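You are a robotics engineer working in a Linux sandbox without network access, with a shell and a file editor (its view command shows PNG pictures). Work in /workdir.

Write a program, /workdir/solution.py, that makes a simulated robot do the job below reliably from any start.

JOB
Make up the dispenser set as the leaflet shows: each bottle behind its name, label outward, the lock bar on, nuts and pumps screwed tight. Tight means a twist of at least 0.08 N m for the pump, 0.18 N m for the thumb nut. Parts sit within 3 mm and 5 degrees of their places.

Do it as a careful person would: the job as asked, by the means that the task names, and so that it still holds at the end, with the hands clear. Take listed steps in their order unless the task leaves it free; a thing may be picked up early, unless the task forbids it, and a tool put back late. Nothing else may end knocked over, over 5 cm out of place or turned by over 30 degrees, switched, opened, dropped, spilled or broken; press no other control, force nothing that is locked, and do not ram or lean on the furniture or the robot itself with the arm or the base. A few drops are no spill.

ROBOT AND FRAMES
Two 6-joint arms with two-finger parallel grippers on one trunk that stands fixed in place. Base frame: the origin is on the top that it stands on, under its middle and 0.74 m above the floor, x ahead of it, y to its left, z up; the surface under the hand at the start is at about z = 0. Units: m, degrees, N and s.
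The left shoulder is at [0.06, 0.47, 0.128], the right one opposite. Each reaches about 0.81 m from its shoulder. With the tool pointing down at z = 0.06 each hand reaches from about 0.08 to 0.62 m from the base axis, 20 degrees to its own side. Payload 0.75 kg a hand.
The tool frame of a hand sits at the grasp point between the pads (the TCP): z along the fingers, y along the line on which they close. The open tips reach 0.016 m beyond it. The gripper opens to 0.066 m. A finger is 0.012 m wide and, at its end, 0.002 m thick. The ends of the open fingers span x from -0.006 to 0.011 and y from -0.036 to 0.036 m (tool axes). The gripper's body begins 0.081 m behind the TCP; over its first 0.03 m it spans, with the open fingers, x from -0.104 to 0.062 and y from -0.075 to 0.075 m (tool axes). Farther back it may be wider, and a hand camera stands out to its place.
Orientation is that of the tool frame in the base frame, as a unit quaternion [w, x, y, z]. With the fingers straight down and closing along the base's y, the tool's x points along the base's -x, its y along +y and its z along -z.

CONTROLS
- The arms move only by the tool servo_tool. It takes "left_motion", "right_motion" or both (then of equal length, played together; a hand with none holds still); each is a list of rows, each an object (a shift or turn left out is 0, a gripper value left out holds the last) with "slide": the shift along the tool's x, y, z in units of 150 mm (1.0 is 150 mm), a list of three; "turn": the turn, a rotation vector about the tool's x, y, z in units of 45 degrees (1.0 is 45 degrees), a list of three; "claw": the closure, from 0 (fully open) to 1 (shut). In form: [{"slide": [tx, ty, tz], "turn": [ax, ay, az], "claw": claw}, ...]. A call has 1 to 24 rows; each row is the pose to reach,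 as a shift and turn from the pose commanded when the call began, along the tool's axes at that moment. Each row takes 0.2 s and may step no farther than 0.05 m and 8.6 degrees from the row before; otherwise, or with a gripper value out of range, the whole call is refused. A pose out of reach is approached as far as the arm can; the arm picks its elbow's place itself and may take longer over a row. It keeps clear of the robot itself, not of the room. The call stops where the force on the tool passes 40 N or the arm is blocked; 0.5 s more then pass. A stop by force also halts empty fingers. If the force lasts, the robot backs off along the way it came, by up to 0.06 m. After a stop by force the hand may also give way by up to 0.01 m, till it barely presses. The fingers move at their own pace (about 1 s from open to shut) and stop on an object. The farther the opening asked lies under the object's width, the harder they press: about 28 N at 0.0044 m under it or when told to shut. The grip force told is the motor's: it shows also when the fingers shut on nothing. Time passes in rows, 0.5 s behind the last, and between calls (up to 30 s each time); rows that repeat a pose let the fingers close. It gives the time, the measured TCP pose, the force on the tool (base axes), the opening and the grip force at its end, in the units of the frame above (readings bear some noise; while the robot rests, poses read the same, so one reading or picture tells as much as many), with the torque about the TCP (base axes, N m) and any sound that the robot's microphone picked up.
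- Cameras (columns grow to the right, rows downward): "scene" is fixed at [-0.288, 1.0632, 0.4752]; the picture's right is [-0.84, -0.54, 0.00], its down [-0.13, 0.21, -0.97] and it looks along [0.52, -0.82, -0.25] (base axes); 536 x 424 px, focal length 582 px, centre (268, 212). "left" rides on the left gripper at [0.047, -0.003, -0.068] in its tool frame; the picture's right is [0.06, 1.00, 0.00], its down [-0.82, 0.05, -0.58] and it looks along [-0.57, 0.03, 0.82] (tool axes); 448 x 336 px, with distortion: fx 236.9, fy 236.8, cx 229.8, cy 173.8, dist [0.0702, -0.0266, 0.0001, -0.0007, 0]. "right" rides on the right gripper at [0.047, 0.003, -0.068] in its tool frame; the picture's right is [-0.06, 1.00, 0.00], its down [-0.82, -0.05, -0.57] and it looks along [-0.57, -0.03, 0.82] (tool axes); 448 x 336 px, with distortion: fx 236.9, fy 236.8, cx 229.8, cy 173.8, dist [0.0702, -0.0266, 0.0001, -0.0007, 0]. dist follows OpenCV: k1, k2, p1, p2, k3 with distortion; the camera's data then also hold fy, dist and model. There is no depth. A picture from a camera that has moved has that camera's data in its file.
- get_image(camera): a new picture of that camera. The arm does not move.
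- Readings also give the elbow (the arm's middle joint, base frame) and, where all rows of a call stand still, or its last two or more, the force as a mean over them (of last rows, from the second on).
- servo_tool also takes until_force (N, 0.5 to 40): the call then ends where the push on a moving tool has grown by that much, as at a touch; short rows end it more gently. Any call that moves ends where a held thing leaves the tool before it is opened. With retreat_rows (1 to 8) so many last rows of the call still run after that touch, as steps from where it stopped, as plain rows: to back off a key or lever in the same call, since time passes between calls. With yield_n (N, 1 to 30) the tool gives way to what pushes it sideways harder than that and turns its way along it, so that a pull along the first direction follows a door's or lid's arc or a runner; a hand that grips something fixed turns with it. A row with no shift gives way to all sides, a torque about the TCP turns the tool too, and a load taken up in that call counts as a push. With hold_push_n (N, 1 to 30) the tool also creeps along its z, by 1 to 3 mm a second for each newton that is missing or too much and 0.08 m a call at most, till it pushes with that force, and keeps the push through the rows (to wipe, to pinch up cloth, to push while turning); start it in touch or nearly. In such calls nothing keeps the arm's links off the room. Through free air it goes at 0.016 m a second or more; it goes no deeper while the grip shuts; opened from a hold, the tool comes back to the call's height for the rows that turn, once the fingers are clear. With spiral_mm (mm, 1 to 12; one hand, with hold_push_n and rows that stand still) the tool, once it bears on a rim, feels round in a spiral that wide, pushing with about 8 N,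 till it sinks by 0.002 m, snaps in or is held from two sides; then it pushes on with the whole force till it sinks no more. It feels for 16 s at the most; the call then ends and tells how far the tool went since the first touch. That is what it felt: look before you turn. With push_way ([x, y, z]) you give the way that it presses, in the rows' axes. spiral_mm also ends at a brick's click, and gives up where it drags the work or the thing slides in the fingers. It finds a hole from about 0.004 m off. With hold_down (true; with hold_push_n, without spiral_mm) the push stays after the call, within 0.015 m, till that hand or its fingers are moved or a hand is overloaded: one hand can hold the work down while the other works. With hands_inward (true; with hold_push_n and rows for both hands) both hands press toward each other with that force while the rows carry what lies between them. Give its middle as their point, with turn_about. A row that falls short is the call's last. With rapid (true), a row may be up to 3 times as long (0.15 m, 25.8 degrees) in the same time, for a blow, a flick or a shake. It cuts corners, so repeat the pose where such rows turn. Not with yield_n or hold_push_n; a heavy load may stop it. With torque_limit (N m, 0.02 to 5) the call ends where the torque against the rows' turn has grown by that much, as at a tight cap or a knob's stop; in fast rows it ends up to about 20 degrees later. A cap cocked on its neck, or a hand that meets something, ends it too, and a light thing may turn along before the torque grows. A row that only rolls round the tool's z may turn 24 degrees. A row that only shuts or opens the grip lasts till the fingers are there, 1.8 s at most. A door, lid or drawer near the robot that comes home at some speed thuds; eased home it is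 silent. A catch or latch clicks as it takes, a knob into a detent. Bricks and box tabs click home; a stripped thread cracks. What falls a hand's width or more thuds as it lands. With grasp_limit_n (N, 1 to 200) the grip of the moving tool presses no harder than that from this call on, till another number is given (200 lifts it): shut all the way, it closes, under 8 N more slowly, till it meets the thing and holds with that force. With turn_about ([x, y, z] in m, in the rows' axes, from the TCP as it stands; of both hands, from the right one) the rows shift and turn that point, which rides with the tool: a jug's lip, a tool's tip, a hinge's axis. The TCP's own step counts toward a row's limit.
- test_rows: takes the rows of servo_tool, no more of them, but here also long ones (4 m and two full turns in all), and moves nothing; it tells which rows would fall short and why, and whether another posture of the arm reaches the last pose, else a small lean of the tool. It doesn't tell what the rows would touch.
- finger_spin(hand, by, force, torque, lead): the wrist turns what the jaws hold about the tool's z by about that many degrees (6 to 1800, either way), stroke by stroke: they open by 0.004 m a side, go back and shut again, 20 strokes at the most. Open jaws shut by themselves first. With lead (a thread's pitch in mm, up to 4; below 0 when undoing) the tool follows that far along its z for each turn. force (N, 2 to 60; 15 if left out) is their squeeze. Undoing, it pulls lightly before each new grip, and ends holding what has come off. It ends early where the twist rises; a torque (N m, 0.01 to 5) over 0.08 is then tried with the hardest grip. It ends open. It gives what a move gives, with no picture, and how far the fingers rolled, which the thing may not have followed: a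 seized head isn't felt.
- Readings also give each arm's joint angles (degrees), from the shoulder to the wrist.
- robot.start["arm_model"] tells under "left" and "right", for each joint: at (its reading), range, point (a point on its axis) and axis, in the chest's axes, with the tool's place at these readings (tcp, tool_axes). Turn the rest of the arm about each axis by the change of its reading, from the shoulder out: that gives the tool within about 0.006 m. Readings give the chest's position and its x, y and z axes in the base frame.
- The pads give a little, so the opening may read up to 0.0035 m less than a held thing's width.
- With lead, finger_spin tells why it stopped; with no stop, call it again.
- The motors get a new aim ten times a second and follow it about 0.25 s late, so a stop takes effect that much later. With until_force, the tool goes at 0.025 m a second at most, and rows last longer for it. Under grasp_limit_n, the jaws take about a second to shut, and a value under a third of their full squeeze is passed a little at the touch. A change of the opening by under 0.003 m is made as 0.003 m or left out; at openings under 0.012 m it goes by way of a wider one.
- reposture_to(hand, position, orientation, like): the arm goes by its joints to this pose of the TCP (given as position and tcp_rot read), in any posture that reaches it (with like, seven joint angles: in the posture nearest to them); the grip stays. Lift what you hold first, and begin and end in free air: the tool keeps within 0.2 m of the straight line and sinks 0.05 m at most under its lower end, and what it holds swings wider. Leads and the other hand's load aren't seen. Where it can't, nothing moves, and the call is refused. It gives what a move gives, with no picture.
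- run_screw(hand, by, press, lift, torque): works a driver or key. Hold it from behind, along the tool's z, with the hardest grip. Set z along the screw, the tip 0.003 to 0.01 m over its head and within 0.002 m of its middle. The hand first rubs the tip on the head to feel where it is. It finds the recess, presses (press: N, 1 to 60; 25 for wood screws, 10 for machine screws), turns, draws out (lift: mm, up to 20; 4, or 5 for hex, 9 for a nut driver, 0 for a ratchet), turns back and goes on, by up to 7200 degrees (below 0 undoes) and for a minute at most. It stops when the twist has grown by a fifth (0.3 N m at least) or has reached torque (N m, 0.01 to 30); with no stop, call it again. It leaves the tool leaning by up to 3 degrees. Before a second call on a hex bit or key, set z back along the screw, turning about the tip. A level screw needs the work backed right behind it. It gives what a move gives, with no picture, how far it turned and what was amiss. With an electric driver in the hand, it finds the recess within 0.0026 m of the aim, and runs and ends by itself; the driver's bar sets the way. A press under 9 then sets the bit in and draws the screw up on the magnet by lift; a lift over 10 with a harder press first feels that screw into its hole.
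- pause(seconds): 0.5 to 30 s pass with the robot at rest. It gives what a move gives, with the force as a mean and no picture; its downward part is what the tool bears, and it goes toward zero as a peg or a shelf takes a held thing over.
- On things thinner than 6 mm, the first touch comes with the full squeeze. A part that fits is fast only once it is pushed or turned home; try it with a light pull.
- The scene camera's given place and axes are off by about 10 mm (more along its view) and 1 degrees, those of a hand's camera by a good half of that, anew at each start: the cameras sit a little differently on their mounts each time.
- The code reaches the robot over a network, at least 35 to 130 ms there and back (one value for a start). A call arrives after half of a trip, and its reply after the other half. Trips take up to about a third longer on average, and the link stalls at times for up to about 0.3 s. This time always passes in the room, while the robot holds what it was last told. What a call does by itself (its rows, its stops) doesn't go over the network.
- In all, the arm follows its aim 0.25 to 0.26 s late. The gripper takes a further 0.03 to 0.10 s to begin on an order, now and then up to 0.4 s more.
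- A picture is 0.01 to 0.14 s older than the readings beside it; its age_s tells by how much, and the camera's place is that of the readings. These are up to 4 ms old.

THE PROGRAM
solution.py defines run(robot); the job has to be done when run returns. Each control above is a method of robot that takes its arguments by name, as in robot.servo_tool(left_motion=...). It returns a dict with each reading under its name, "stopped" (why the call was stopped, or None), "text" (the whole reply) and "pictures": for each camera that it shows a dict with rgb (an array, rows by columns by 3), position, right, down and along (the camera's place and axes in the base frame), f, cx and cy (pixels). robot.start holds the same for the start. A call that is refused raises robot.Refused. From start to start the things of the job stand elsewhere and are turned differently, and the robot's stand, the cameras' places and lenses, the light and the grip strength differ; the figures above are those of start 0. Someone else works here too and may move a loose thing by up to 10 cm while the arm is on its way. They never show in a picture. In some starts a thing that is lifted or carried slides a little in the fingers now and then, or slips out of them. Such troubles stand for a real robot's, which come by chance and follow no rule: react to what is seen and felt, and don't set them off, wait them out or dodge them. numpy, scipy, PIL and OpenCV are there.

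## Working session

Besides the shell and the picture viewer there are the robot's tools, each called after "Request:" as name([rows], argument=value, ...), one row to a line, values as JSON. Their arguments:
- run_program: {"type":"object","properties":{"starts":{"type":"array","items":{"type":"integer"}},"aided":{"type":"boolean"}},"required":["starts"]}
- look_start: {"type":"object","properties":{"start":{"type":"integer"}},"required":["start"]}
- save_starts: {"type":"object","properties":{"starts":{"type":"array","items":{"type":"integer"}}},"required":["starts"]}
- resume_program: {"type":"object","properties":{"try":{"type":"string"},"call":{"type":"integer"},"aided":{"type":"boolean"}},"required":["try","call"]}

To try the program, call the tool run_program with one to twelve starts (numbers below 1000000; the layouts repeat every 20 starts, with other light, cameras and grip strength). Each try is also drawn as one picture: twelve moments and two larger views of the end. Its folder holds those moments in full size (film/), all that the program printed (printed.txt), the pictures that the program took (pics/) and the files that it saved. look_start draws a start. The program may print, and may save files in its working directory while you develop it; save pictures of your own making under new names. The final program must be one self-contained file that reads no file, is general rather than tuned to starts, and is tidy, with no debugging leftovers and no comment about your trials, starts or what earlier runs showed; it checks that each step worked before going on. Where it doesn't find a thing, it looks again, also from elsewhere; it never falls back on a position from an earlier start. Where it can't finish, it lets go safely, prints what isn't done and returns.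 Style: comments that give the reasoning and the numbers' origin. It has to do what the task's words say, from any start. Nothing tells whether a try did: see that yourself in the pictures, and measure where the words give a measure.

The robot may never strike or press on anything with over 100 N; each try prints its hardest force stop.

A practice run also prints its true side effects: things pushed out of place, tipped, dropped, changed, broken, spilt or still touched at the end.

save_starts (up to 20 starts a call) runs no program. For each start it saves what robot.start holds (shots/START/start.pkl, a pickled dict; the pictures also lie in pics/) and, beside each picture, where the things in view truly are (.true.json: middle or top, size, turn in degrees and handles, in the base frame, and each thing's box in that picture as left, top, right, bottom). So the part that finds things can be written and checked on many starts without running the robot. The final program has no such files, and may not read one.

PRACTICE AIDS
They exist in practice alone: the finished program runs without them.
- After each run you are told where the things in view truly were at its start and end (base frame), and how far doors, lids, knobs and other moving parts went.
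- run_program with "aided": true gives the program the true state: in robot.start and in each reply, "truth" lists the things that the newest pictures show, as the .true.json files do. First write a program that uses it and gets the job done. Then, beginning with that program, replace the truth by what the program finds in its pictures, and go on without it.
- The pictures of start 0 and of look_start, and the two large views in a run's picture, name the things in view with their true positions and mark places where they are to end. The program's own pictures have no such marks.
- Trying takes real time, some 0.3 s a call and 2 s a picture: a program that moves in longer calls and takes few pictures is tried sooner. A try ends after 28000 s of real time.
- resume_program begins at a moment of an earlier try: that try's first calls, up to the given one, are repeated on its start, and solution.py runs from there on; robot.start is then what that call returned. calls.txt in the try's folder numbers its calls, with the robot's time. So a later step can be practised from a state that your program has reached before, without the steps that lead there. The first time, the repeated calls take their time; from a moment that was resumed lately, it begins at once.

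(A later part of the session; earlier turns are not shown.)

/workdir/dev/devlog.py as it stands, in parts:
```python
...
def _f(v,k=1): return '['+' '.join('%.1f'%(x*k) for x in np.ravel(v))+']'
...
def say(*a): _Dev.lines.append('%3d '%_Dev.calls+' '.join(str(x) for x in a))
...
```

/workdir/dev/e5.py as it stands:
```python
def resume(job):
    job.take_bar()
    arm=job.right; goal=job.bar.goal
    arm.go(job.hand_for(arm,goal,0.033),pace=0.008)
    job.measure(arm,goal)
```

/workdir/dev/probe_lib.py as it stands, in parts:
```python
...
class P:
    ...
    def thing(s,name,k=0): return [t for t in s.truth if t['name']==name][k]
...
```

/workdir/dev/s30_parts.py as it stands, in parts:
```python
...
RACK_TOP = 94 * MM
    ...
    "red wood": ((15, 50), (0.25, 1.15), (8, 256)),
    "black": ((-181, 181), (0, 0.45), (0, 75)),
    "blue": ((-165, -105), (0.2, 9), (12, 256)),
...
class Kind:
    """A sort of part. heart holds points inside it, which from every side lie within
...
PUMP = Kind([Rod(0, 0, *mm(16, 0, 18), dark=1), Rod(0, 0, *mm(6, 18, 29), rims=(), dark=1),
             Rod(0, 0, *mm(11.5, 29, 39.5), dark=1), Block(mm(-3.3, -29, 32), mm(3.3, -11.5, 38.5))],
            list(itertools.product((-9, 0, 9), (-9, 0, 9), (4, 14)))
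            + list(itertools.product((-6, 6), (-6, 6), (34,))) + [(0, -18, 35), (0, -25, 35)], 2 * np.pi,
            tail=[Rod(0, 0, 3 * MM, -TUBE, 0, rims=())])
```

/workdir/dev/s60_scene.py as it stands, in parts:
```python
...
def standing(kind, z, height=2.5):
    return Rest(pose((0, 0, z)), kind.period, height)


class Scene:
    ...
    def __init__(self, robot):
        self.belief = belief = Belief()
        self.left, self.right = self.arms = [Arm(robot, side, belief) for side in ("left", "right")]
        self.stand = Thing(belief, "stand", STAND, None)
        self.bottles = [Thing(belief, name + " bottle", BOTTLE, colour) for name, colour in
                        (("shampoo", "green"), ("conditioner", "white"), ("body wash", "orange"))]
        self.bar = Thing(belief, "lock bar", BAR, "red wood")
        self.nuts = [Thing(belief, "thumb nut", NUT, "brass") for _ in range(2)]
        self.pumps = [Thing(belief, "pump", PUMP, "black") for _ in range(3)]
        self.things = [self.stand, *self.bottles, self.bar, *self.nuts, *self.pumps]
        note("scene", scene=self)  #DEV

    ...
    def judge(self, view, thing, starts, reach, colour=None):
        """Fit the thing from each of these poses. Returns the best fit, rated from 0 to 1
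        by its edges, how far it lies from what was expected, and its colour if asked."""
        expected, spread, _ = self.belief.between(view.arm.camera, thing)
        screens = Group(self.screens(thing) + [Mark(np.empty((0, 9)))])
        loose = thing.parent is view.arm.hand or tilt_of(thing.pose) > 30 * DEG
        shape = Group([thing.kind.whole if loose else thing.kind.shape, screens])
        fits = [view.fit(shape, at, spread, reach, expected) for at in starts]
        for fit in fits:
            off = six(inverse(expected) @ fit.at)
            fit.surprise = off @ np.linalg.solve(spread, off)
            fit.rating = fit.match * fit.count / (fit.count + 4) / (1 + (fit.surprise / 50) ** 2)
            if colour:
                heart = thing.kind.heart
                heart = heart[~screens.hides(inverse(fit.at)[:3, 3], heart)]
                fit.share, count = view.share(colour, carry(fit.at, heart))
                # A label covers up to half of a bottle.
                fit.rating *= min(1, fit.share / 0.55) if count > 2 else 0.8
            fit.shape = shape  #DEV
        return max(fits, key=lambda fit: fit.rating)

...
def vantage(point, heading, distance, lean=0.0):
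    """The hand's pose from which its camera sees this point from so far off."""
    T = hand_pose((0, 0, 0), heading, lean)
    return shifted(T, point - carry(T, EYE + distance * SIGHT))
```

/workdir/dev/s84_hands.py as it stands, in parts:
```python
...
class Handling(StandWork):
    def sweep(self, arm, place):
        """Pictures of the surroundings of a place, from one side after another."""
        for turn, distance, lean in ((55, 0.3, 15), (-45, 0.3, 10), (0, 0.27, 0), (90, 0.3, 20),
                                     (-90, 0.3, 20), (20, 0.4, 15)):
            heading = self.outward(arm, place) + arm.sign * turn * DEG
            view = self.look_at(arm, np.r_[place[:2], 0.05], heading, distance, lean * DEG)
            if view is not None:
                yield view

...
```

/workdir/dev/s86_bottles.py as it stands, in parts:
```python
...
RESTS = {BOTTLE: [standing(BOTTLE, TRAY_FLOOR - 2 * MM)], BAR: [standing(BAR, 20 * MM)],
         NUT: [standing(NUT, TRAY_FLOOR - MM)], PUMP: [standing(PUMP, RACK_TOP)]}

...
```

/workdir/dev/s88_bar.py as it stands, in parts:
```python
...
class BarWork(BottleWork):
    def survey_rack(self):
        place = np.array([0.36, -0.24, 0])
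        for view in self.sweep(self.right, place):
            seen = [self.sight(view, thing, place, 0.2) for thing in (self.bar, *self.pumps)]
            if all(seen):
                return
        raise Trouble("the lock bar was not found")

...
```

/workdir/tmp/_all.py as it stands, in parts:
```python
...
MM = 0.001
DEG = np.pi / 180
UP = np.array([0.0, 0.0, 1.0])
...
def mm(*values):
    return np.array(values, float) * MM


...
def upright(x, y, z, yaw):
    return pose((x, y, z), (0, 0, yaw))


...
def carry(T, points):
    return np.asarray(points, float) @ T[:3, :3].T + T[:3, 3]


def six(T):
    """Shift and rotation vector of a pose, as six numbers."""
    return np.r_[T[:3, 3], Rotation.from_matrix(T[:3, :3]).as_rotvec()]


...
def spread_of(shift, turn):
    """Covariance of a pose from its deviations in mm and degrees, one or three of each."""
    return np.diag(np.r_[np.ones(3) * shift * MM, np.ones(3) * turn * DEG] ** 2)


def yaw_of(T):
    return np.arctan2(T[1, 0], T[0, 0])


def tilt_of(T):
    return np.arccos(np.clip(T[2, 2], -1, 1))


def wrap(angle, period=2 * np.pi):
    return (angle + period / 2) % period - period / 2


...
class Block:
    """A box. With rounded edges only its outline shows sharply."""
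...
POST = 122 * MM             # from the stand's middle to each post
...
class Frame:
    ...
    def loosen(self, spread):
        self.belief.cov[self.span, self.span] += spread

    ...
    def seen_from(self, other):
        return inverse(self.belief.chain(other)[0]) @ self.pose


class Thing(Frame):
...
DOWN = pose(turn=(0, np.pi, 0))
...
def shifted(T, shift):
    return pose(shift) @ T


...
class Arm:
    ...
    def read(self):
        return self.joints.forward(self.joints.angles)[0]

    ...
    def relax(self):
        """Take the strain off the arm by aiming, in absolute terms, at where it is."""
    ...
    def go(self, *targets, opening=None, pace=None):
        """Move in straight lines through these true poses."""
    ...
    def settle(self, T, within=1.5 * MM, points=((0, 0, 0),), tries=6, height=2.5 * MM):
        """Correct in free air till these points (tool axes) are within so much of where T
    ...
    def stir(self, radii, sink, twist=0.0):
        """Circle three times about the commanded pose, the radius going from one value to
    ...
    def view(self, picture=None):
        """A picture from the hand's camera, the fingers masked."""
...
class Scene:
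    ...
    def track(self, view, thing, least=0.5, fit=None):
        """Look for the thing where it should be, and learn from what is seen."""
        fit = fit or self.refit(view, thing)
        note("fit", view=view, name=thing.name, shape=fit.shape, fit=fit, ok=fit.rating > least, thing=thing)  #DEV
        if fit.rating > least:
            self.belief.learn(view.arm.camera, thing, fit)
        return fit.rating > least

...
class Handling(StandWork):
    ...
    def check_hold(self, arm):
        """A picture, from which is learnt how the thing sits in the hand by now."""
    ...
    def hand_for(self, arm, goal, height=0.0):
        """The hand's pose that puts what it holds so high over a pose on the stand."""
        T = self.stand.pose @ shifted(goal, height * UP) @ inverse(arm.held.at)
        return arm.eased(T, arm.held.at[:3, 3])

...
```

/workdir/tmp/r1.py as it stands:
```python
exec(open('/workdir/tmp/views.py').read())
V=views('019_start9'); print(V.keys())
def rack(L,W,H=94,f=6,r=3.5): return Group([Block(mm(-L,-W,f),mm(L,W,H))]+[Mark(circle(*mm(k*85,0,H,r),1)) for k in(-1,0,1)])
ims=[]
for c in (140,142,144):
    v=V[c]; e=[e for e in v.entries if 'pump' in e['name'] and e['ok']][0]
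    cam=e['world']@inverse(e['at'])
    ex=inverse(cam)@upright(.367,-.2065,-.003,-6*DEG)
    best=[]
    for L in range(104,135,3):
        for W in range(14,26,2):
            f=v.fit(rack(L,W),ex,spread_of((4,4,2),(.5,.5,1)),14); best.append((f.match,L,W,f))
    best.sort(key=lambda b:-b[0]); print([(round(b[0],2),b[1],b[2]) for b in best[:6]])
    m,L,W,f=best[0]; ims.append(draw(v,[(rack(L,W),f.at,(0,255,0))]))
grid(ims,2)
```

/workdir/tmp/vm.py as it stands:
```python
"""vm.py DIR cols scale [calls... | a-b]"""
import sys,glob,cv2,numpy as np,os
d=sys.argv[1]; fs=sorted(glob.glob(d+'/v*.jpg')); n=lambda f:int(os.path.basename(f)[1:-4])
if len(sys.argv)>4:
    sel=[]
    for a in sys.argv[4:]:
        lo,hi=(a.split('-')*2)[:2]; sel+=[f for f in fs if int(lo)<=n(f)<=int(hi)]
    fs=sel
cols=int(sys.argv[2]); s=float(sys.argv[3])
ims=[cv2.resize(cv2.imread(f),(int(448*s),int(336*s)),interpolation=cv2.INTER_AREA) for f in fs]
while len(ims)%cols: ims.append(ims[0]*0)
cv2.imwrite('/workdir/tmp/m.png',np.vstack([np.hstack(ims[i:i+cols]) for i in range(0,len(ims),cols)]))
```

View /workdir/tmp/m.png

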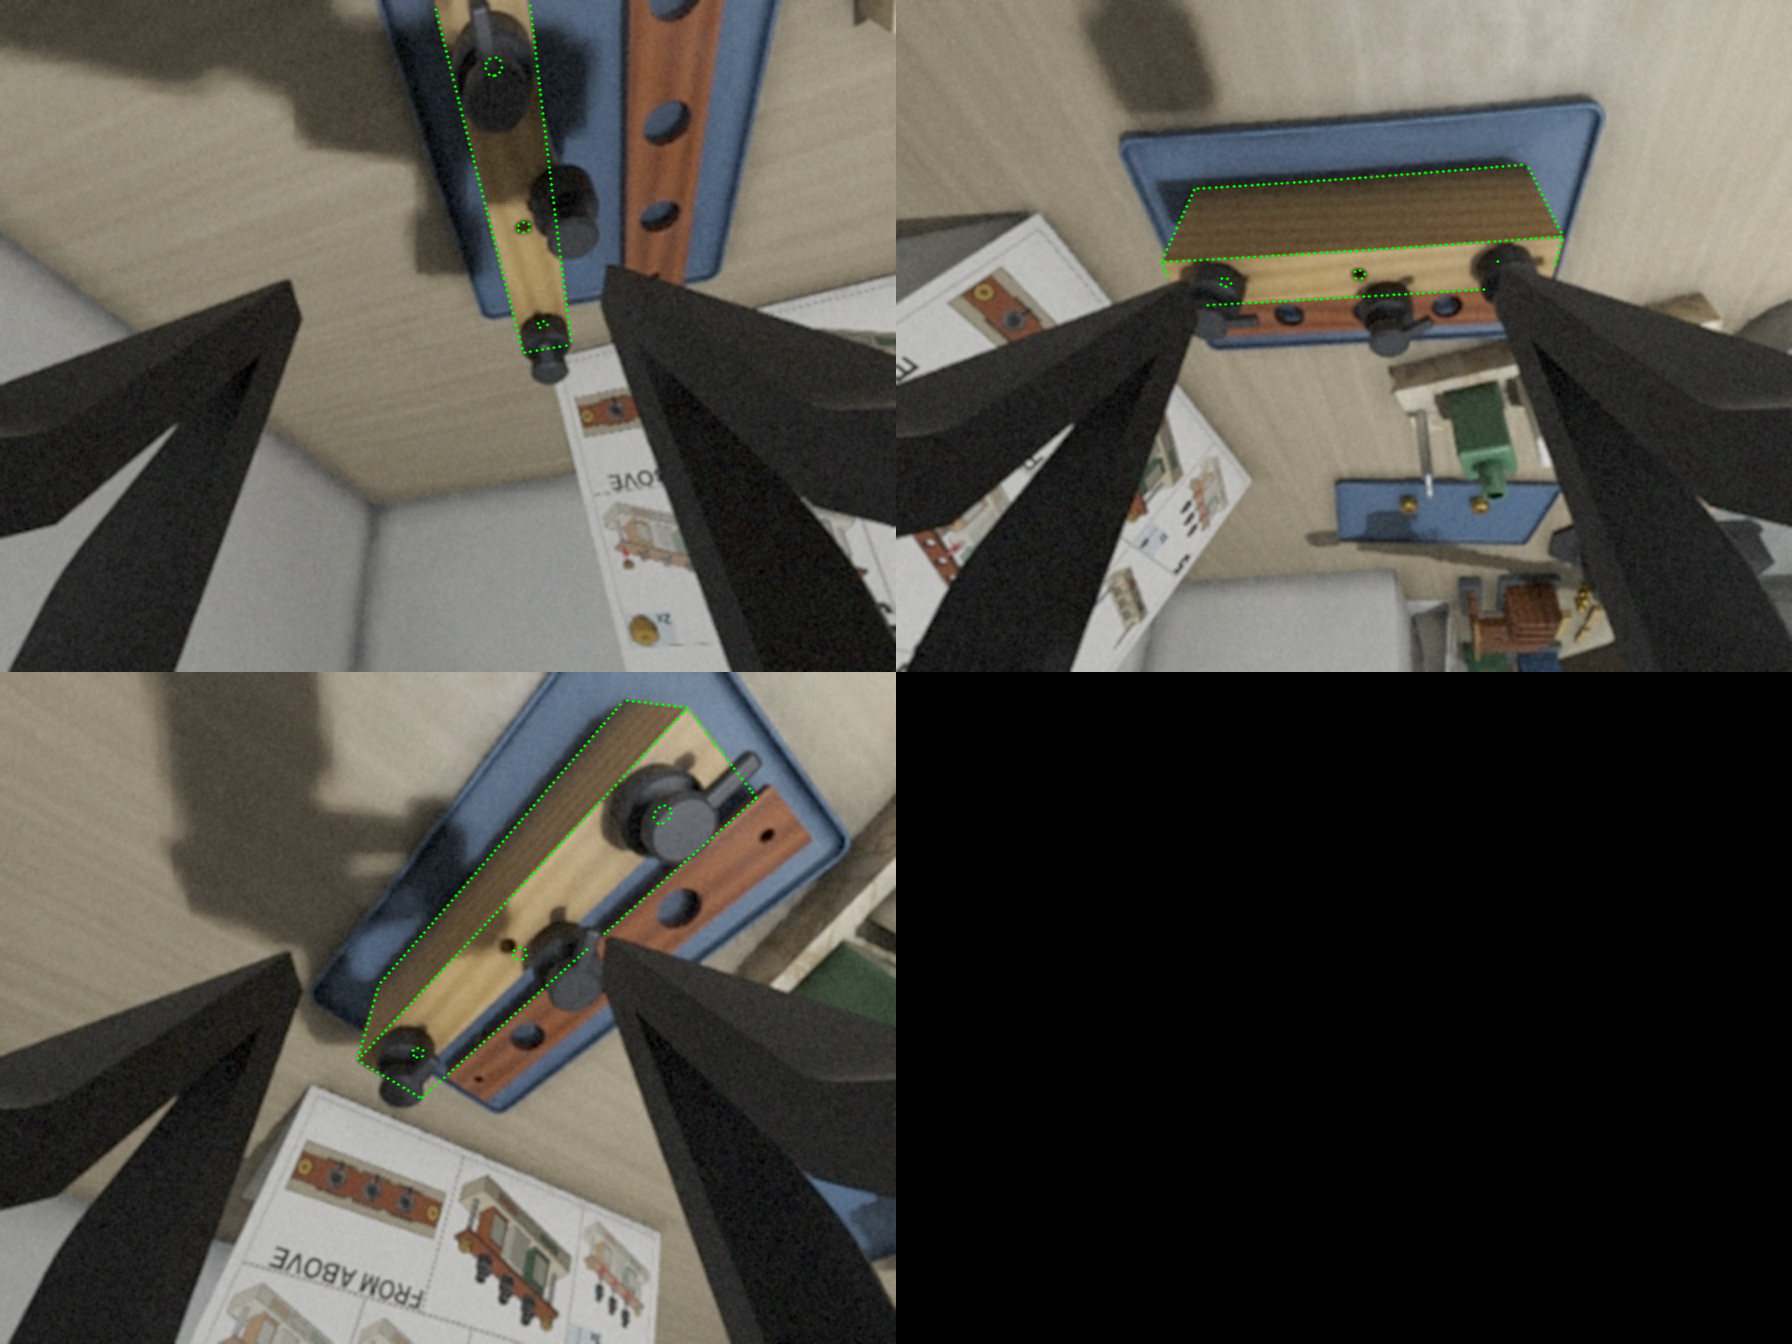

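```bash
cd /workdir; cat >> tmp/r1.py <<'E'
for c,pts in ((140,[(262,50),(258,130),(255,100),(330,40),(100,120)]),(142,[(200,110),(200,143),(280,100),(100,50)]),(144,[(250,130),(300,45),(250,95),(380,95),(100,40),(330,25)])):
    v=V[c]; print(c,[(int(v.hue[y,x]),round(float(v.saturation[y,x]),2),int(v.brightness[y,x])) for x,y in pts])
E
python3 tmp/r1.py | tail -3
```

```text
140 [(84, 0.14, 13), (67, 0.69, 100), (61, 0.62, 60), (39, 0.83, 54), (67, 0.28, 101)]
142 [(58, 0.61, 45), (66, 0.63, 113), (59, 0.61, 50), (65, 0.3, 104)]
144 [(58, 0.6, 58), (55, 0.5, 58), (60, 0.49, 43), (38, 0.65, 80), (67, 0.3, 37), (58, 0.54, 62)]
```

```bash
cd /workdir; python3 - <<'E'
p='dev/s30_parts.py'; s=open(p).read()
s=s.replace('''    "black":''','''    "pine": ((48, 80), (0.42, 1.1), (12, 256)),
    "black":''')
s+='''RACK = Kind([Block(mm(-120, -18, 6), (120 * MM, 18 * MM, RACK_TOP))],
            list(itertools.product((-110, -55, -30, 30, 55, 110), (0,), (30, 60, 90))), np.pi)
'''
open(p,'w').write(s)
p='dev/s60_scene.py'; s=open(p).read()
s=s.replace('''        self.things = [self.stand, *self.bottles, self.bar, *self.nuts, *self.pumps]''','''        self.rack = Thing(belief, "pump rack", RACK, "pine")
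        self.things = [self.stand, *self.bottles, self.bar, *self.nuts, *self.pumps, self.rack]''')
open(p,'w').write(s)
p='dev/s86_bottles.py'; s=open(p).read()
s=s.replace("PUMP: [standing(PUMP, RACK_TOP)]}","PUMP: [standing(PUMP, RACK_TOP)], RACK: [standing(RACK, 0, 1)]}")
open(p,'w').write(s)
p='dev/s84_hands.py'; s=open(p).read()
s=s.replace("((55, 0.3, 15), (-45, 0.3, 10), (0, 0.27, 0), (90, 0.3, 20),\n                                     (-90, 0.3, 20), (20, 0.4, 15))","((55, 0.3, 5), (95, 0.3, 5), (0, 0.27, 0), (-45, 0.3, 10),\n                                     (-90, 0.3, 20), (20, 0.4, 15))")
open(p,'w').write(s)
p='dev/s88_bar.py'; s=open(p).read()
s=s.replace("for thing in (self.bar, *self.pumps)]","for thing in (self.rack, self.bar, *self.pumps)]")
open(p,'w').write(s)
p='dev/e5.py'; s=open(p).read()
s=s.replace("def resume(job):\n","def resume(job):\n    job.rack=Thing(job.belief,'pump rack',RACK,'pine'); job.things.append(job.rack)\n")
open(p,'w').write(s)
E
python3 build.py dev/e5.py 017_start9 137
```

```text
1666 lines
```

Request:
resume_program(try="017_start9", call=137)

```text
start 9: the program ran to its end; ended at 256 s after 23 calls; force stops 0; side effects: soap bar is still touched; picture: runs/020_start9/film.png
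truly, at the start (base frame, m): dispenser stand middle [0.37, 0.033, 0.064], turned -177.0 degrees; shampoo bottle middle [0.343, 0.361, 0.068], turned -100.0 degrees; conditioner bottle middle [0.441, 0.343, 0.068], turned -100.0 degrees; body wash bottle middle [0.244, 0.379, 0.068], turned -100.0 degrees; lock bar middle [0.375, -0.118, 0.024], turned -6.0 degrees; pump middle [0.275, -0.198, 0.074], turned -96.0 degrees; pump middle [0.347, -0.188, 0.074], turned -63.0 degrees; pump middle [0.444, -0.215, 0.074], turned -96.0 degrees; thumb nut middle [0.377, 0.268, 0.016], turned -10.0 degrees; blue bottle tray middle [0.337, 0.326, 0.007], turned -100.0 degrees; blue pump tray middle [0.371, -0.162, 0.047], turned -96.0 degrees; dispenser leaflet middle [0.689, -0.02, 0.133], turned -88.0 degrees
truly, at the end (base frame, m): dispenser stand middle [0.223, -0.002, 0.064], turned -169.0 degrees; shampoo bottle middle [0.288, 0.01, 0.074], turned -169.0 degrees; conditioner bottle middle [0.223, -0.003, 0.074], turned -169.0 degrees; body wash bottle middle [0.158, -0.015, 0.074], turned -169.0 degrees; lock bar middle [0.222, -0.003, 0.144], turned 11.0 degrees; pump middle [0.275, -0.198, 0.074], turned -96.0 degrees; pump middle [0.347, -0.188, 0.074], turned -63.0 degrees; pump middle [0.444, -0.215, 0.074], turned -96.0 degrees; thumb nut middle [0.279, 0.286, 0.016], turned -10.0 degrees; thumb nut middle [0.377, 0.268, 0.016], turned -10.0 degrees; blue bottle tray middle [0.337, 0.326, 0.007], turned -100.0 degrees; blue pump tray middle [0.371, -0.162, 0.047], turned -96.0 degrees; dispenser leaflet middle [0.689, -0.02, 0.133], turned -88.0 degrees
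```

```bash
cd /workdir; head -60 runs/020_start9/dev.txt | cut -c1-150; python3 tmp/vm.py runs/020_start9 3 1.2
```

```text
138 l go [330.0 320.0 240.0] hd -0 lean 0 off [-1.7 0.8 -6.1] [0.4 0.7 -0.4] F [-1.9 0.2 0.1] lag [-0.1 -0.5 -0.7 0.1 0.3 0.0] mv [-54.6 -5.4 22.8 8.0
139 r go [303.1 -222.0 264.5] hd -18 lean 5 off [0.8 -2.2 -0.8] [0.4 0.2 0.2] F [-2.4 -5.4 -4.0] lag [0.7 0.7 -0.9 -0.5 0.5 1.0] mv [19.2 6.6 -11.6 -5
140    r OK  find pump rack r0.67 m0.73 n130 c0.73 s12 [360.7 -208.4 -7.9] yaw 173.8 tilt 0.2
140    r OK  find lock bar r0.84 m0.86 n141 c1.00 s1 [377.1 -116.9 13.2] yaw -6.4 tilt 0.3
140    r OK  find pump r0.69 m0.73 n82 c1.00 s1 [453.4 -218.3 87.7] yaw -95.7 tilt 0.2
140    r OK  find pump r0.60 m0.63 n112 c1.00 s0 [353.9 -185.2 87.7] yaw -61.5 tilt 0.2
140    find pump NOT FOUND
141 r go [328.0 -189.7 264.5] hd -58 lean 5 off [0.4 -1.8 -0.0] [0.2 -0.1 -0.2] F [-4.0 -5.5 -4.2] lag [0.4 0.7 -0.8 -0.2 0.4 0.4] mv [0.9 10.4 -11.5 
142    r OK  pump rack r0.67 m0.69 n191 c0.00 s4 [361.7 -208.6 -2.8] yaw 173.9 tilt 0.4
142    r OK  lock bar r0.85 m0.89 n118 c0.00 s6 [376.5 -117.4 21.4] yaw -6.3 tilt 0.9
142    r BAD pump r0.48 m0.57 n22 c0.00 s1 [452.8 -217.8 94.3] yaw -95.7 tilt 0.4
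142    find pump NOT FOUND
142    r BAD pump r0.49 m0.51 n125 c0.00 s4 [352.5 -185.3 95.0] yaw -62.3 tilt 0.3
142    find pump NOT FOUND
142    find pump NOT FOUND
143 r go [334.7 -259.4 240.2] hd 37 lean 0 off [-1.6 -1.1 -2.6] [0.6 0.6 0.3] F [5.3 5.5 2.2] lag [0.4 -0.1 -0.5 -0.7 0.4 0.4] mv [-11.6 -9.2 16.5 5.7
144    r OK  pump rack r0.60 m0.66 n274 c0.00 s14 [356.0 -205.3 -4.5] yaw 173.7 tilt 0.4
144    r OK  lock bar r0.53 m0.56 n191 c0.00 s7 [372.9 -113.5 16.3] yaw -6.7 tilt 1.3
144    r OK  find pump r0.66 m0.69 n90 c1.00 s0 [453.8 -216.5 91.7] yaw -100.0 tilt 0.5
144    r OK  find pump r0.58 m0.59 n158 c1.00 s2 [280.3 -198.2 94.2] yaw -99.3 tilt 0.3
144    find pump NOT FOUND
145 r go [349.8 -317.4 258.5] hd 82 lean 10 off [-0.8 -1.0 -2.7] [0.8 0.5 0.4] F [5.4 2.6 2.8] lag [0.6 -0.3 -0.3 -1.0 0.2 0.8] mv [-14.1 -6.9 4.8 8.2
146    r OK  pump rack r0.65 m0.68 n203 c0.00 s8 [357.0 -203.8 -1.2] yaw 173.9 tilt 0.1
146    r OK  lock bar r0.50 m0.53 n87 c0.00 s3 [373.5 -112.4 19.1] yaw -6.3 tilt 0.9
146    r OK  pump r0.62 m0.67 n52 c0.00 s2 [456.6 -215.2 93.2] yaw -99.6 tilt 0.1
146    r BAD pump r0.32 m0.37 n23 c0.00 s4 [282.3 -198.2 96.6] yaw -99.1 tilt 0.2
146    r OK  find pump r0.69 m0.72 n87 c1.00 s0 [355.7 -182.9 94.7] yaw -69.2 tilt 0.2
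146    find pump NOT FOUND
147 r go [428.8 -329.8 241.8] hd 127 lean 20 off [-2.4 -1.1 -3.3] [0.9 0.5 0.4] F [-6.2 -0.4 -2.8] lag [0.4 0.7 -1.6 -0.8 0.4 0.6] mv [-10.7 20.3 -19.
148    r OK  pump rack r0.61 m0.62 n243 c0.00 s1 [359.1 -204.8 -1.8] yaw 174.1 tilt 0.3
148    r OK  lock bar r0.56 m0.59 n76 c0.00 s2 [375.3 -113.2 17.8] yaw -6.2 tilt 1.1
148    r OK  pump r0.67 m0.69 n120 c0.00 s3 [456.4 -216.7 94.3] yaw -100.0 tilt 0.1
148    r OK  pump r0.66 m0.69 n86 c0.00 s1 [356.3 -184.6 94.5] yaw -68.1 tilt 0.1
148    r OK  find pump r0.64 m0.67 n75 c0.92 s1 [285.9 -200.7 95.7] yaw -98.2 tilt 0.1
148 clear {'c': [-0.0132, -0.0108, -0.0017, -0.0052, 0.0032, 0.0045]}
149 r go [409.3 -117.1 171.3] hd -6 lean 1 off [0.7 -3.2 -0.2] [0.4 0.4 0.1] F [-5.2 -6.9 -2.2] lag [0.6 0.8 -1.2 -0.7 0.3 0.9] mv [32.7 18.1 -16.9 -1
150    r OK  lock bar r0.84 m0.87 n200 c0.00 s7 [373.3 -117.4 21.6] yaw 174.2 tilt 1.1
151 r go [409.2 -117.7 66.6] hd -6 lean 1 off [0.1 -1.6 2.1] [0.5 0.3 -0.5] F [0.7 0.7 2.1] lag [0.5 0.8 0.0 -0.7 -0.0 0.4] mv [0.2 2.3 15.0 -0.1 -17.
152    r OK  lock bar r0.79 m0.81 n298 c0.00 s2 [374.5 -114.5 19.9] yaw 173.9 tilt 0.7
153 r go [409.6 -117.8 36.7] hd -6 lean 1 off [0.2 0.7 0.4] [0.3 0.1 0.3] F [0.3 0.7 2.7] lag [0.2 0.4 0.4 -0.4 0.0 0.1] mv [0.0 2.6 1.8 0.2 -4.3 -0.7
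154 gripped {'opening': 0.0429, 'squeeze': 32.7}
155 r go [409.5 -117.5 66.5] hd -6 lean 1 off [-1.0 0.5 -8.5] [-0.4 1.0 -0.1] F [1.5 -0.6 -5.0] lag [0.1 -1.5 -0.1 -0.5 0.0 0.1] mv [-0.1 -0.9 -2.8 0.
156 hold {'steady': 0.7183, 'slid': 0.7171}
156    r OK  lock bar r0.72 m0.73 n321 c0.00 s1 in hand [-35.7 0.3 -17.8 -0.2 -0.8 179.9]
157 r go [255.8 5.5 185.7] hd 10 lean 1 off [-3.3 -1.1 1.2] [0.0 -0.3 -0.1] F [-3.7 -10.1 -4.3] lag [-0.3 1.2 -1.5 0.1 0.6 -0.1] mv [22.7 0.6 -25.9 -0
158 hold {'steady': 0.71, 'slid': 0.7105}
158    r OK  lock bar r0.71 m0.72 n322 c0.00 s1 in hand [-35.8 0.1 -18.1 -0.3 -0.8 179.8]
158    r OK  stand r0.63 m0.70 n40 c0.00 s0 [220.8 -0.3 -0.5] yaw -169.5 tilt 0.2
158 measure {'off': [3.0249, 2.2333, 62.2021], 'turn': [0.183, 0.0467, -0.3309]}
159 r go [256.0 5.7 159.0] hd 11 lean 1 off [-1.6 -0.5 -0.4] [-0.3 0.0 0.3] F [0.9 1.7 2.0] lag [-0.3 0.4 0.3 0.2 -0.3 -0.2] mv [-0.0 0.1 5.5 0.0 -5.5
160 hold {'steady': 0.7211, 'slid': 0.7207}
160    r OK  lock bar r0.72 m0.73 n322 c0.00 s0 in hand [-35.7 0.1 -18.0 -0.3 -1.0 179.9]
160    r OK  stand r0.80 m0.87 n49 c0.00 s1 [222.0 -1.0 -1.0] yaw -169.5 tilt 0.3
160 measure {'off': [2.1611, 0.4332, 33.6059], 'turn': [0.1815, -0.1571, 0.1478]}
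160 left zeros [1.8 0.3 -0.3 -4.4 -0.5 4.6] mount [5.5 -3.4 1.5] sag [0.0 0.0 -0.1 -0.0 0.0 -0.0]
160 right zeros [0.8 0.7 -0.9 -2.4 0.6 1.5] mount [5.4 4.1 -6.9] sag [0.0 0.0 0.0 0.0 0.0 0.0]
160 stand [221.5 -0.8 -0.2] yaw -169.6 tilt 0.2
160 shampoo bottle [287.2 10.1 11.7] yaw -169.4 tilt 0.6
160 conditioner bottle [221.7 -0.4 11.5] yaw -169.8 tilt 0.7
160 body wash bottle [157.1 -12.2 11.0] yaw -170.3 tilt 0.6
```

View /workdir/tmp/m.png

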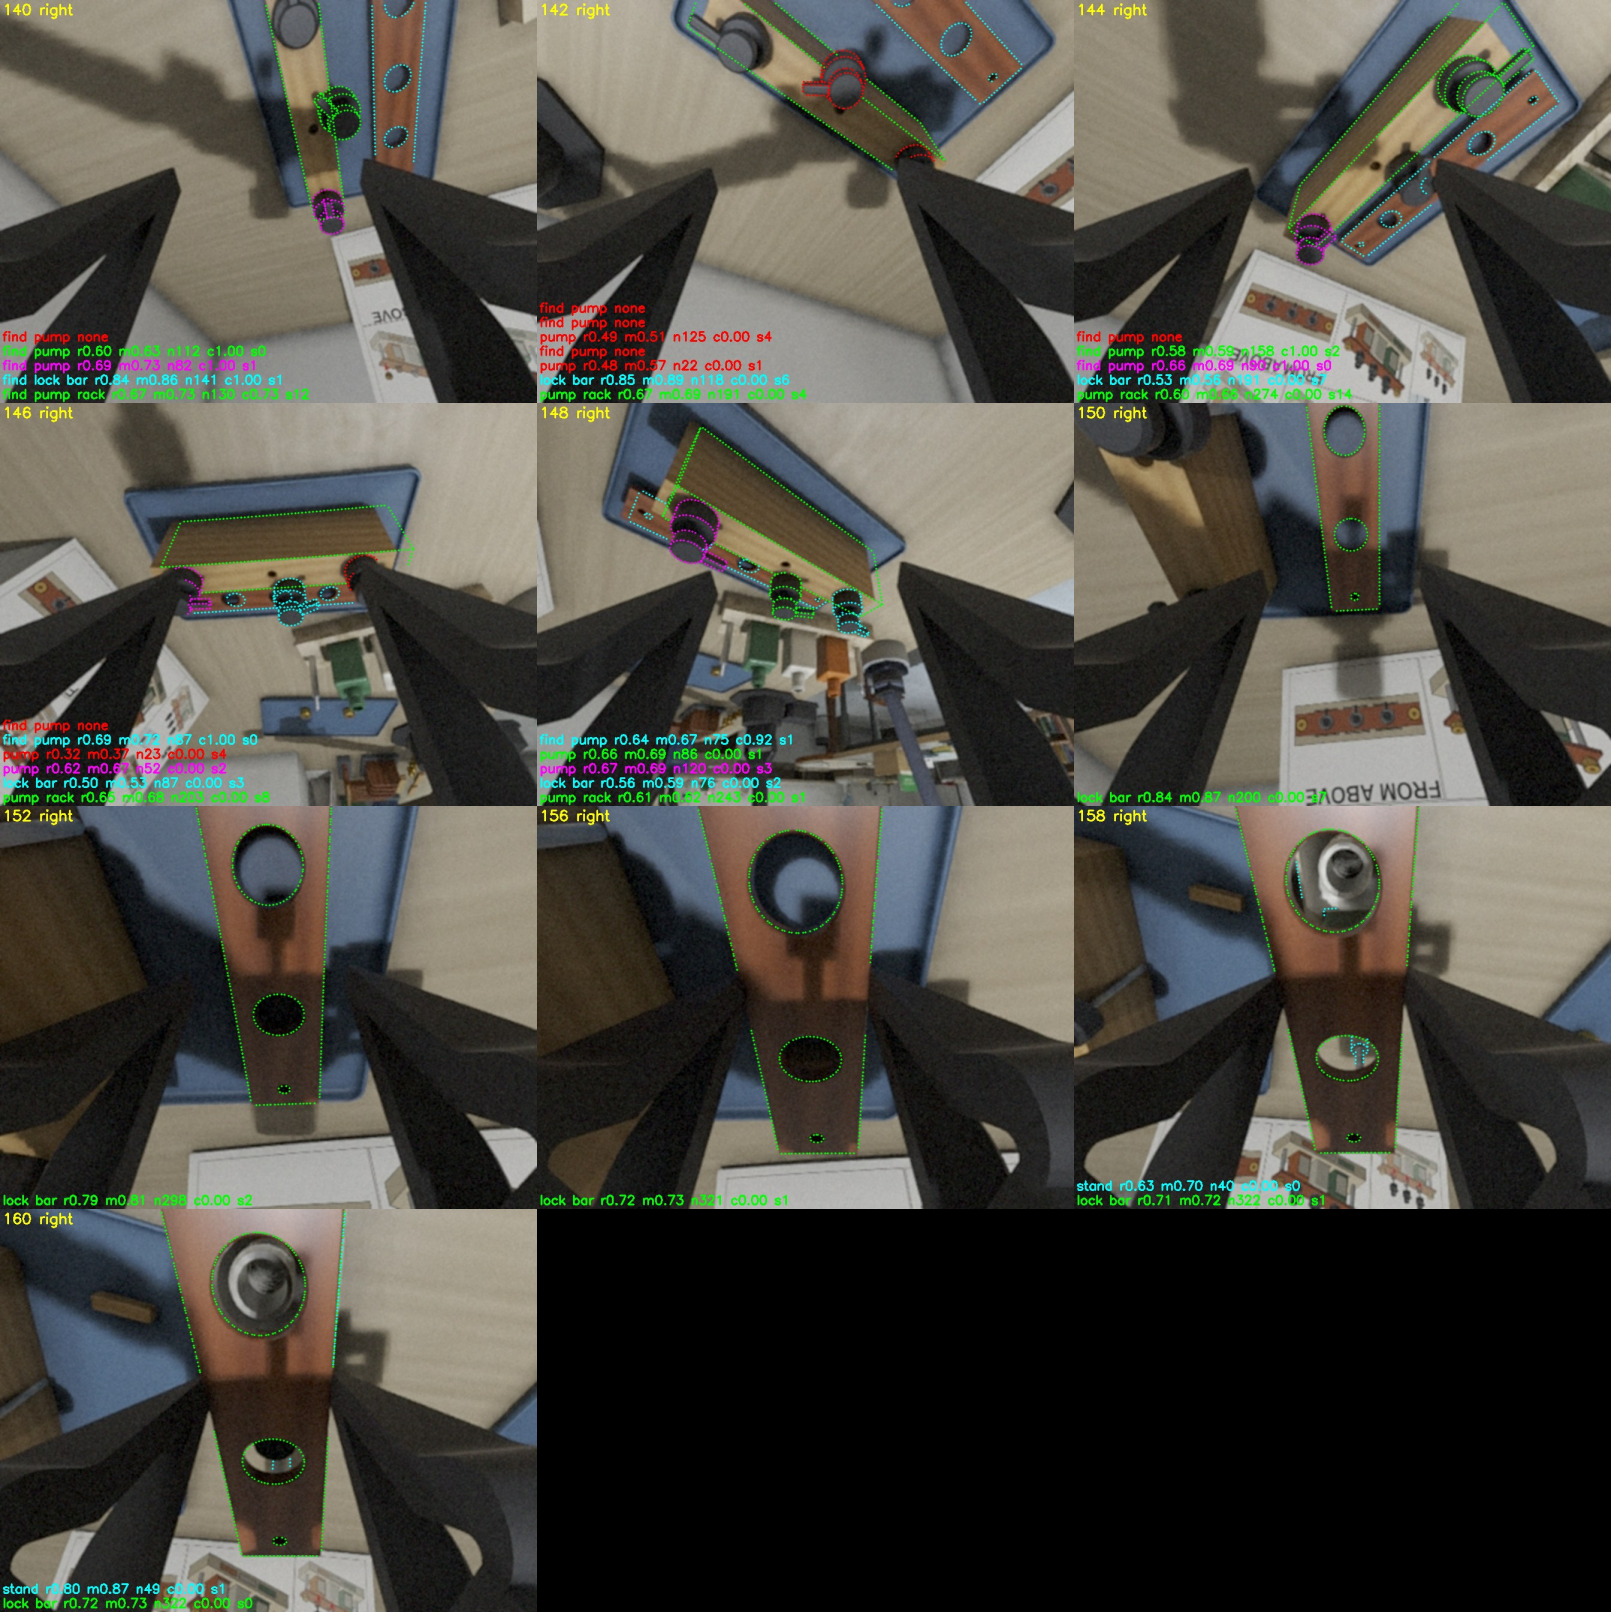

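```bash
cd /workdir; tail -3 runs/020_start9/calls.txt | cut -c1-150
cat > dev/e6.py <<'E'
def resume(job):
    arm=job.right; bar=job.bar; goal=bar.goal
    ends=lambda: carry(bar.seen_from(job.stand),[(-POST,0,0),(POST,0,0)])-carry(goal,[(-POST,0,0),(POST,0,0)])
    def look():
        v=job.check_hold(arm); job.track(v,job.stand)
        for b in job.bottles: job.track(v,b)
        return _f(ends(),1000)
    pts=carry(bar.at,[(-POST,0,0),(POST,0,0)])
    def side():
        arm.go(job.hand_for(arm,goal,0.04),pace=0.008)
        for y in (.05,-.05):
            arm.go(job.hand_for(arm,shifted(goal,(0,y,0)),0.04)); look()
    side()
    for off,dy in (((0,0),0),((0,0),0),((1,0),0),((0,1),0),((0,0),.6),((-1,-1),-.6)):
        g=upright(*mm(*off,0),dy*DEG)@goal
        arm.go(job.hand_for(arm,g,0.033),pace=0.006)
        look()
        ok=arm.settle(job.hand_for(arm,g,0.032),1*MM,pts,5)
        a0=_f(ends(),1000)
        arm.go(job.hand_for(arm,g,0.015),pace=0.002); a1=look()
        arm.stir((4*MM,2*MM),0.005,1.5*DEG); a2=look()
        arm.stir((4*MM,2*MM),0.005,1.5*DEG); a3=look()
        say('PECK',off,dy,ok,a0,'down',a1,'stir',a2,a3,_f(six(DOWN@bar.at)[3:]/DEG))
        arm.relax(); arm.go(shifted(arm.pose,0.02*UP),pace=0.004)
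E
python3 build.py dev/e6.py 020_start9 160
```

```text
158 253.3 s get_image
159 255.7 s servo_tool
160 255.7 s get_image
1684 lines[ WARN:0@0.220] global loadsave.cpp:275 findDecoder imread_('/workdir/runs/020_start9/pics/000_left.png'): can't open/read file: check file path/integrity
```

Request:
resume_program(try="020_start9", call=160)

```text
start 9: the program ran to its end; ended at 410 s after 88 calls; force stops 0; side effects: soap bar is still touched; picture: runs/021_start9/film.png
truly, at the start (base frame, m): dispenser stand middle [0.37, 0.033, 0.064], turned -177.0 degrees; shampoo bottle middle [0.343, 0.361, 0.068], turned -100.0 degrees; conditioner bottle middle [0.441, 0.343, 0.068], turned -100.0 degrees; body wash bottle middle [0.244, 0.379, 0.068], turned -100.0 degrees; lock bar middle [0.375, -0.118, 0.024], turned -6.0 degrees; pump middle [0.275, -0.198, 0.074], turned -96.0 degrees; pump middle [0.347, -0.188, 0.074], turned -63.0 degrees; pump middle [0.444, -0.215, 0.074], turned -96.0 degrees; thumb nut middle [0.377, 0.268, 0.016], turned -10.0 degrees; blue bottle tray middle [0.337, 0.326, 0.007], turned -100.0 degrees; blue pump tray middle [0.371, -0.162, 0.047], turned -96.0 degrees; dispenser leaflet middle [0.689, -0.02, 0.133], turned -88.0 degrees
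truly, at the end (base frame, m): dispenser stand middle [0.223, -0.003, 0.064], turned -169.0 degrees; shampoo bottle middle [0.288, 0.01, 0.074], turned -169.0 degrees; conditioner bottle middle [0.224, -0.003, 0.074], turned -169.0 degrees; body wash bottle middle [0.159, -0.015, 0.074], turned -169.0 degrees; lock bar middle [0.225, 0.0, 0.153], turned 10.0 degrees; pump middle [0.275, -0.198, 0.074], turned -96.0 degrees; pump middle [0.347, -0.188, 0.074], turned -63.0 degrees; pump middle [0.444, -0.215, 0.074], turned -96.0 degrees; thumb nut middle [0.279, 0.286, 0.016], turned -10.0 degrees; thumb nut middle [0.377, 0.268, 0.016], turned -10.0 degrees; blue bottle tray middle [0.337, 0.326, 0.007], turned -100.0 degrees; blue pump tray middle [0.371, -0.162, 0.047], turned -96.0 degrees; dispenser leaflet middle [0.689, -0.02, 0.133], turned -88.0 degrees
```

```bash
cd /workdir; grep -E "PECK|CALL|Trouble" runs/021_start9/dev.txt | cut -c1-260; sed -n 1,40p runs/021_start9/dev.txt | cut -c1-130
```

```text
178 PECK (0, 0) 0 False [2.1 -1.9 31.3 2.1 -0.9 31.2] down [-1.1 0.2 23.2 -1.1 0.1 20.0] stir [-5.1 4.1 16.7 -5.1 4.3 15.8] [-5.7 3.9 13.0 -5.7 4.4 13.3] [1.5 -2.7 179.7]
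179 CALL reposture_to {'hand': 'right', 'position': [0.27372802513442057, -0.005417358902284567, 0.1446044717784315], 'orientation': [-0.00535505253465627, -0.08651349844119385, 0.9961706159573462, 0.011438614556755267], 'like': [64.82500956804662, 31.80875825
193 PECK (0, 0) 0 False [1.9 0.7 27.9 1.9 0.2 29.2] down [2.6 -3.4 17.4 2.6 -2.9 15.9] stir [4.9 -3.9 11.5 4.9 -2.0 12.2] [4.3 -3.6 11.5 4.3 -2.3 11.9] [1.7 -1.6 179.4]
194 CALL reposture_to {'hand': 'right', 'position': [0.2553602632617872, 0.004340851026400215, 0.15038858284726814], 'orientation': [-0.002355074761724496, -0.09892560745145787, 0.9950633933313457, 0.007551229379004928], 'like': [67.35598004652527, 32.37366118
207 PECK (1, 0) 0 True [0.6 -0.3 29.8 0.6 -0.0 29.6] down [1.2 0.2 15.1 1.2 0.1 15.4] stir [1.3 1.2 12.2 1.3 1.7 15.5] [1.3 0.9 6.1 1.2 1.6 11.9] [3.6 0.2 179.7]
208 CALL reposture_to {'hand': 'right', 'position': [0.2524184392573692, 0.004785979016378162, 0.15034483658829062], 'orientation': [-0.0003481497686497762, -0.10171523617213454, 0.9946470850392982, 0.018195212145298505], 'like': [67.53234088163535, 31.1435972
219 PECK (0, 1) 0 True [0.8 0.8 32.1 0.8 1.4 32.1] down [1.5 1.1 8.5 1.2 1.0 21.2] stir [1.6 0.8 0.7 1.1 1.8 16.6] [-1.7 -0.3 0.5 -1.8 1.6 6.7] [-4.4 -0.0 -179.8]
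220 CALL reposture_to {'hand': 'right', 'position': [0.25276283930886, 0.005857415376382263, 0.14423914033671634], 'orientation': [0.002031428668045262, -0.09747832559646713, 0.9949533220430805, 0.02370097660253493], 'like': [67.52346872937608, 30.866804421037
234 PECK (0, 0) 0.6 True [0.0 -1.2 31.8 0.0 1.0 32.5] down [-1.5 -1.5 19.5 -1.5 0.5 20.9] stir [-2.2 0.1 2.1 -2.2 1.8 5.0] [-2.8 -0.2 -0.9 -2.9 1.6 3.2] [3.4 -0.8 180.0]
235 CALL reposture_to {'hand': 'right', 'position': [0.2575164828350512, 0.005658618945678644, 0.1383619534549201], 'orientation': [0.0021892320125722602, -0.09575353378143893, 0.9952446902863631, 0.017733428556351946], 'like': [67.15393577660198, 31.835535719
246 PECK (-1, -1) -0.6 True [-0.9 0.6 30.4 -0.9 -1.6 31.4] down [-1.4 -0.8 20.0 -2.1 -3.9 37.4] stir [-2.2 0.9 19.9 -2.2 -2.5 23.4] [-2.0 0.5 20.1 -2.0 -4.3 23.1] [5.7 1.0 179.6]
247 CALL reposture_to {'hand': 'right', 'position': [0.2579996283607451, 0.007243873731985557, 0.15758183414004717], 'orientation': [0.015966087698159843, -0.08518446588633455, 0.9957619491988304, 0.030770624677124908], 'like': [67.45980619865045, 30.353670299
161 r go [256.0 5.7 166.0] hd 11 lean 1 off [-1.6 -1.2 -0.2] [-0.4 0.0 0.4] F [-3.1 -9.6 -3.8] lag [-0.3 0.5 -0.6 0.3 -0.2 0.6] mv
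162 r go [265.0 -43.5 166.0] hd 11 lean 1 off [1.3 0.5 -5.4] [-0.6 0.2 -0.0] F [4.3 9.5 1.4] lag [-0.0 -1.1 0.5 0.2 -0.1 -0.3] mv 
163 hold {'steady': 0.7058, 'slid': 0.7102}
163    r OK  lock bar r0.71 m0.71 n322 c0.00 s0 in hand [-35.8 0.0 -18.1 -0.3 -1.0 179.9]
163    r OK  stand r0.72 m0.78 n47 c0.00 s1 [220.5 -0.2 1.1] yaw -169.6 tilt 0.2
163    r OK  shampoo bottle r0.69 m0.83 n20 c0.00 s2 [287.6 10.8 12.9] yaw -169.5 tilt 0.4
163    r OK  conditioner bottle r0.51 m0.54 n173 c0.00 s7 [222.6 0.6 10.8] yaw -169.6 tilt 0.5
163    r BAD body wash bottle r0.00 m0.00 n0 c0.00 s0 [158.0 -11.1 10.5] yaw -170.3 tilt 0.4
164 r go [247.1 54.4 166.7] hd 11 lean 2 off [1.2 -1.9 -1.4] [-0.5 -0.0 -0.0] F [-4.0 -11.6 -4.5] lag [0.2 0.4 -0.6 0.3 -0.1 0.5] 
165 hold {'steady': 0.6805, 'slid': 0.6837}
165    r OK  lock bar r0.68 m0.69 n322 c0.00 s0 in hand [-35.8 0.0 -18.1 -0.3 -1.2 179.9]
165    r OK  stand r0.54 m0.57 n99 c0.00 s4 [220.4 -1.8 -0.8] yaw -169.6 tilt 0.1
165    r BAD shampoo bottle r0.40 m0.48 n22 c0.00 s1 [286.7 9.5 10.8] yaw -169.4 tilt 0.5
165    r BAD conditioner bottle r0.46 m0.47 n165 c0.00 s3 [220.8 -2.1 10.8] yaw -169.2 tilt 0.6
165    r BAD body wash bottle r0.00 m0.00 n0 c0.00 s0 [156.0 -13.2 10.5] yaw -170.3 tilt 0.5
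166 r go [256.5 5.9 158.9] hd 11 lean 1 off [-7.5 4.7 -3.6] [0.4 0.1 0.5] F [4.0 16.7 3.1] lag [-1.0 -0.4 -0.3 -0.2 0.9 -0.7] mv [
167 hold {'steady': 0.6891, 'slid': 0.7027}
167    r OK  lock bar r0.69 m0.70 n321 c0.00 s3 in hand [-35.8 0.2 -17.8 0.3 -1.1 179.7]
167    r BAD stand r0.00 m0.00 n1 c0.00 s0 [221.8 -0.9 -0.2] yaw -169.5 tilt 0.2
167    r BAD shampoo bottle r0.24 m0.27 n38 c0.00 s0 [287.5 10.0 11.6] yaw -169.4 tilt 0.5
167    r BAD conditioner bottle r0.20 m0.21 n64 c0.00 s2 [221.5 -1.1 11.2] yaw -169.4 tilt 0.8
167    r BAD body wash bottle r0.00 m0.00 n0 c0.00 s0 [157.4 -12.5 10.9] yaw -170.2 tilt 0.5
168 r go [256.4 5.8 157.9] hd 11 lean 1 off [-7.4 4.6 -2.6] [0.3 0.5 0.5] F [2.6 14.7 3.0] lag [-0.8 -0.7 0.2 -0.6 0.5 -0.6] mv [-
169 r go [256.4 5.8 157.9] hd 11 lean 1 off [-7.2 4.5 -2.5] [0.4 0.4 0.5] F [-0.9 10.7 0.2] lag [-1.3 -0.7 -0.4 -0.9 1.0 -0.8] mv 
170 r go [256.4 5.8 157.9] hd 11 lean 1 off [-4.4 1.9 -1.9] [-0.1 0.2 0.6] F [-2.5 5.2 -1.6] lag [-1.5 -0.8 -0.6 -0.8 0.7 -0.6] mv
171 r go [256.4 5.8 157.9] hd 11 lean 1 off [-3.4 1.1 -1.1] [-0.3 0.2 0.5] F [-0.9 8.0 -2.0] lag [-1.6 -0.9 -0.1 -0.8 0.4 0.2] mv 
172 r go [256.4 5.8 157.9] hd 11 lean 1 off [-2.4 1.2 -0.7] [-0.1 -0.0 0.2] F [1.7 14.4 2.1] lag [-1.8 -1.0 0.4 -0.7 0.3 0.1] mv [
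173 r go [256.4 5.8 140.9] hd 11 lean 1 off [1.1 0.4 7.1] [0.8 -0.4 -0.1] F [1.3 10.1 2.7] lag [-1.5 -0.3 0.6 -0.5 0.4 -0.4] mv [-
174 hold {'steady': 0.7063, 'slid': 0.7066}
174    r OK  lock bar r0.71 m0.72 n322 c0.00 s1 in hand [-35.8 0.2 -17.8 0.1 -1.1 179.6]
174    r OK  stand r0.84 m0.92 n44 c0.00 s1 [221.6 -0.4 0.1] yaw -169.6 tilt 0.1
174    r BAD shampoo bottle r0.33 m0.36 n55 c0.00 s2 [287.5 10.9 11.9] yaw -169.4 tilt 0.7
174    r BAD conditioner bottle r0.37 m0.39 n135 c0.00 s8 [221.9 -0.7 11.7] yaw -169.4 tilt 1.0
174    r BAD body wash bottle r0.00 m0.00 n0 c0.00 s0 [157.2 -11.8 11.3] yaw -170.3 tilt 0.5
176 hold {'steady': 0.7351, 'slid': 0.8011}
176    r OK  lock bar r0.80 m0.81 n272 c0.00 s0 in hand [-34.7 0.2 -17.3 0.8 -1.7 179.7]
176    r BAD stand r0.07 m0.08 n44 c0.00 s1 [221.7 -1.1 -0.4] yaw -169.5 tilt 0.2
176    r BAD shampoo bottle r0.24 m0.25 n80 c0.00 s1 [287.4 10.4 11.8] yaw -169.3 tilt 0.7
176    r BAD conditioner bottle r0.39 m0.50 n181 c0.00 s26 [223.4 -0.8 14.5] yaw -169.4 tilt 0.9
176    r BAD body wash bottle r0.00 m0.00 n0 c0.00 s0 [157.3 -12.4 10.9] yaw -170.2 tilt 0.5
```

```bash
cd /workdir; python3 - <<'E'
p='dev/s60_scene.py'; s=open(p).read()
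s=s.replace("loose = thing.parent is view.arm.hand or tilt_of(thing.pose) > 30 * DEG","loose = any(thing is arm.held for arm in self.arms) or tilt_of(thing.pose) > 30 * DEG")
open(p,'w').write(s)
E
cat > dev/e6.py <<'E'
def resume(job):
    arm=job.right; L=job.left; bar=job.bar; goal=bar.goal
    job.rack.known=False
    ends=lambda: carry(bar.seen_from(job.stand),[(-POST,0,0),(POST,0,0)])-carry(goal,[(-POST,0,0),(POST,0,0)])
    arm.go(job.hand_for(arm,goal,0.04),pace=0.008)
    hd=yaw_of(job.stand.pose); hd=wrap(hd,np.pi)-90*DEG
    L.go(vantage(carry(job.stand.pose,(0,0,0.105)),hd,0.27,35*DEG))
    def look():
        job.check_hold(arm); arm.hand.loosen(spread_of(0.7,0.2))
        v=L.view(); job.track(v,job.stand); job.track(v,bar)
        return _f(ends(),1000)+' roll %.1f'%(six(bar.seen_from(job.stand))[3]/DEG)
    pts=carry(bar.at,[(-POST,0,0),(POST,0,0)])
    for off,dy in (((0,0),0),((0,0),0),((1,0),0),((0,1),0),((0,0),.4),((-1,-1),0)):
        g=upright(*mm(*off,0),dy*DEG)@goal
        arm.go(job.hand_for(arm,g,0.036),pace=0.006)
        look()
        ok=arm.settle(job.hand_for(arm,g,0.034),1*MM,pts,5)
        a0=look()
        arm.go(job.hand_for(arm,g,0.016),pace=0.002); a1=look()
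        arm.stir((3*MM,2*MM),0.004,1*DEG); a2=look()
        arm.stir((3*MM,2*MM),0.008,1*DEG); a3=look()
        say('PECK',off,dy,ok,a0,'\n  down',a1,'\n  stir',a2,'\n  stir',a3,_f(six(DOWN@bar.at)[3:]/DEG))
        arm.relax(); arm.go(shifted(arm.pose,0.03*UP),pace=0.004)
E
python3 build.py dev/e6.py 020_start9 160
```

```text
1683 lines
```

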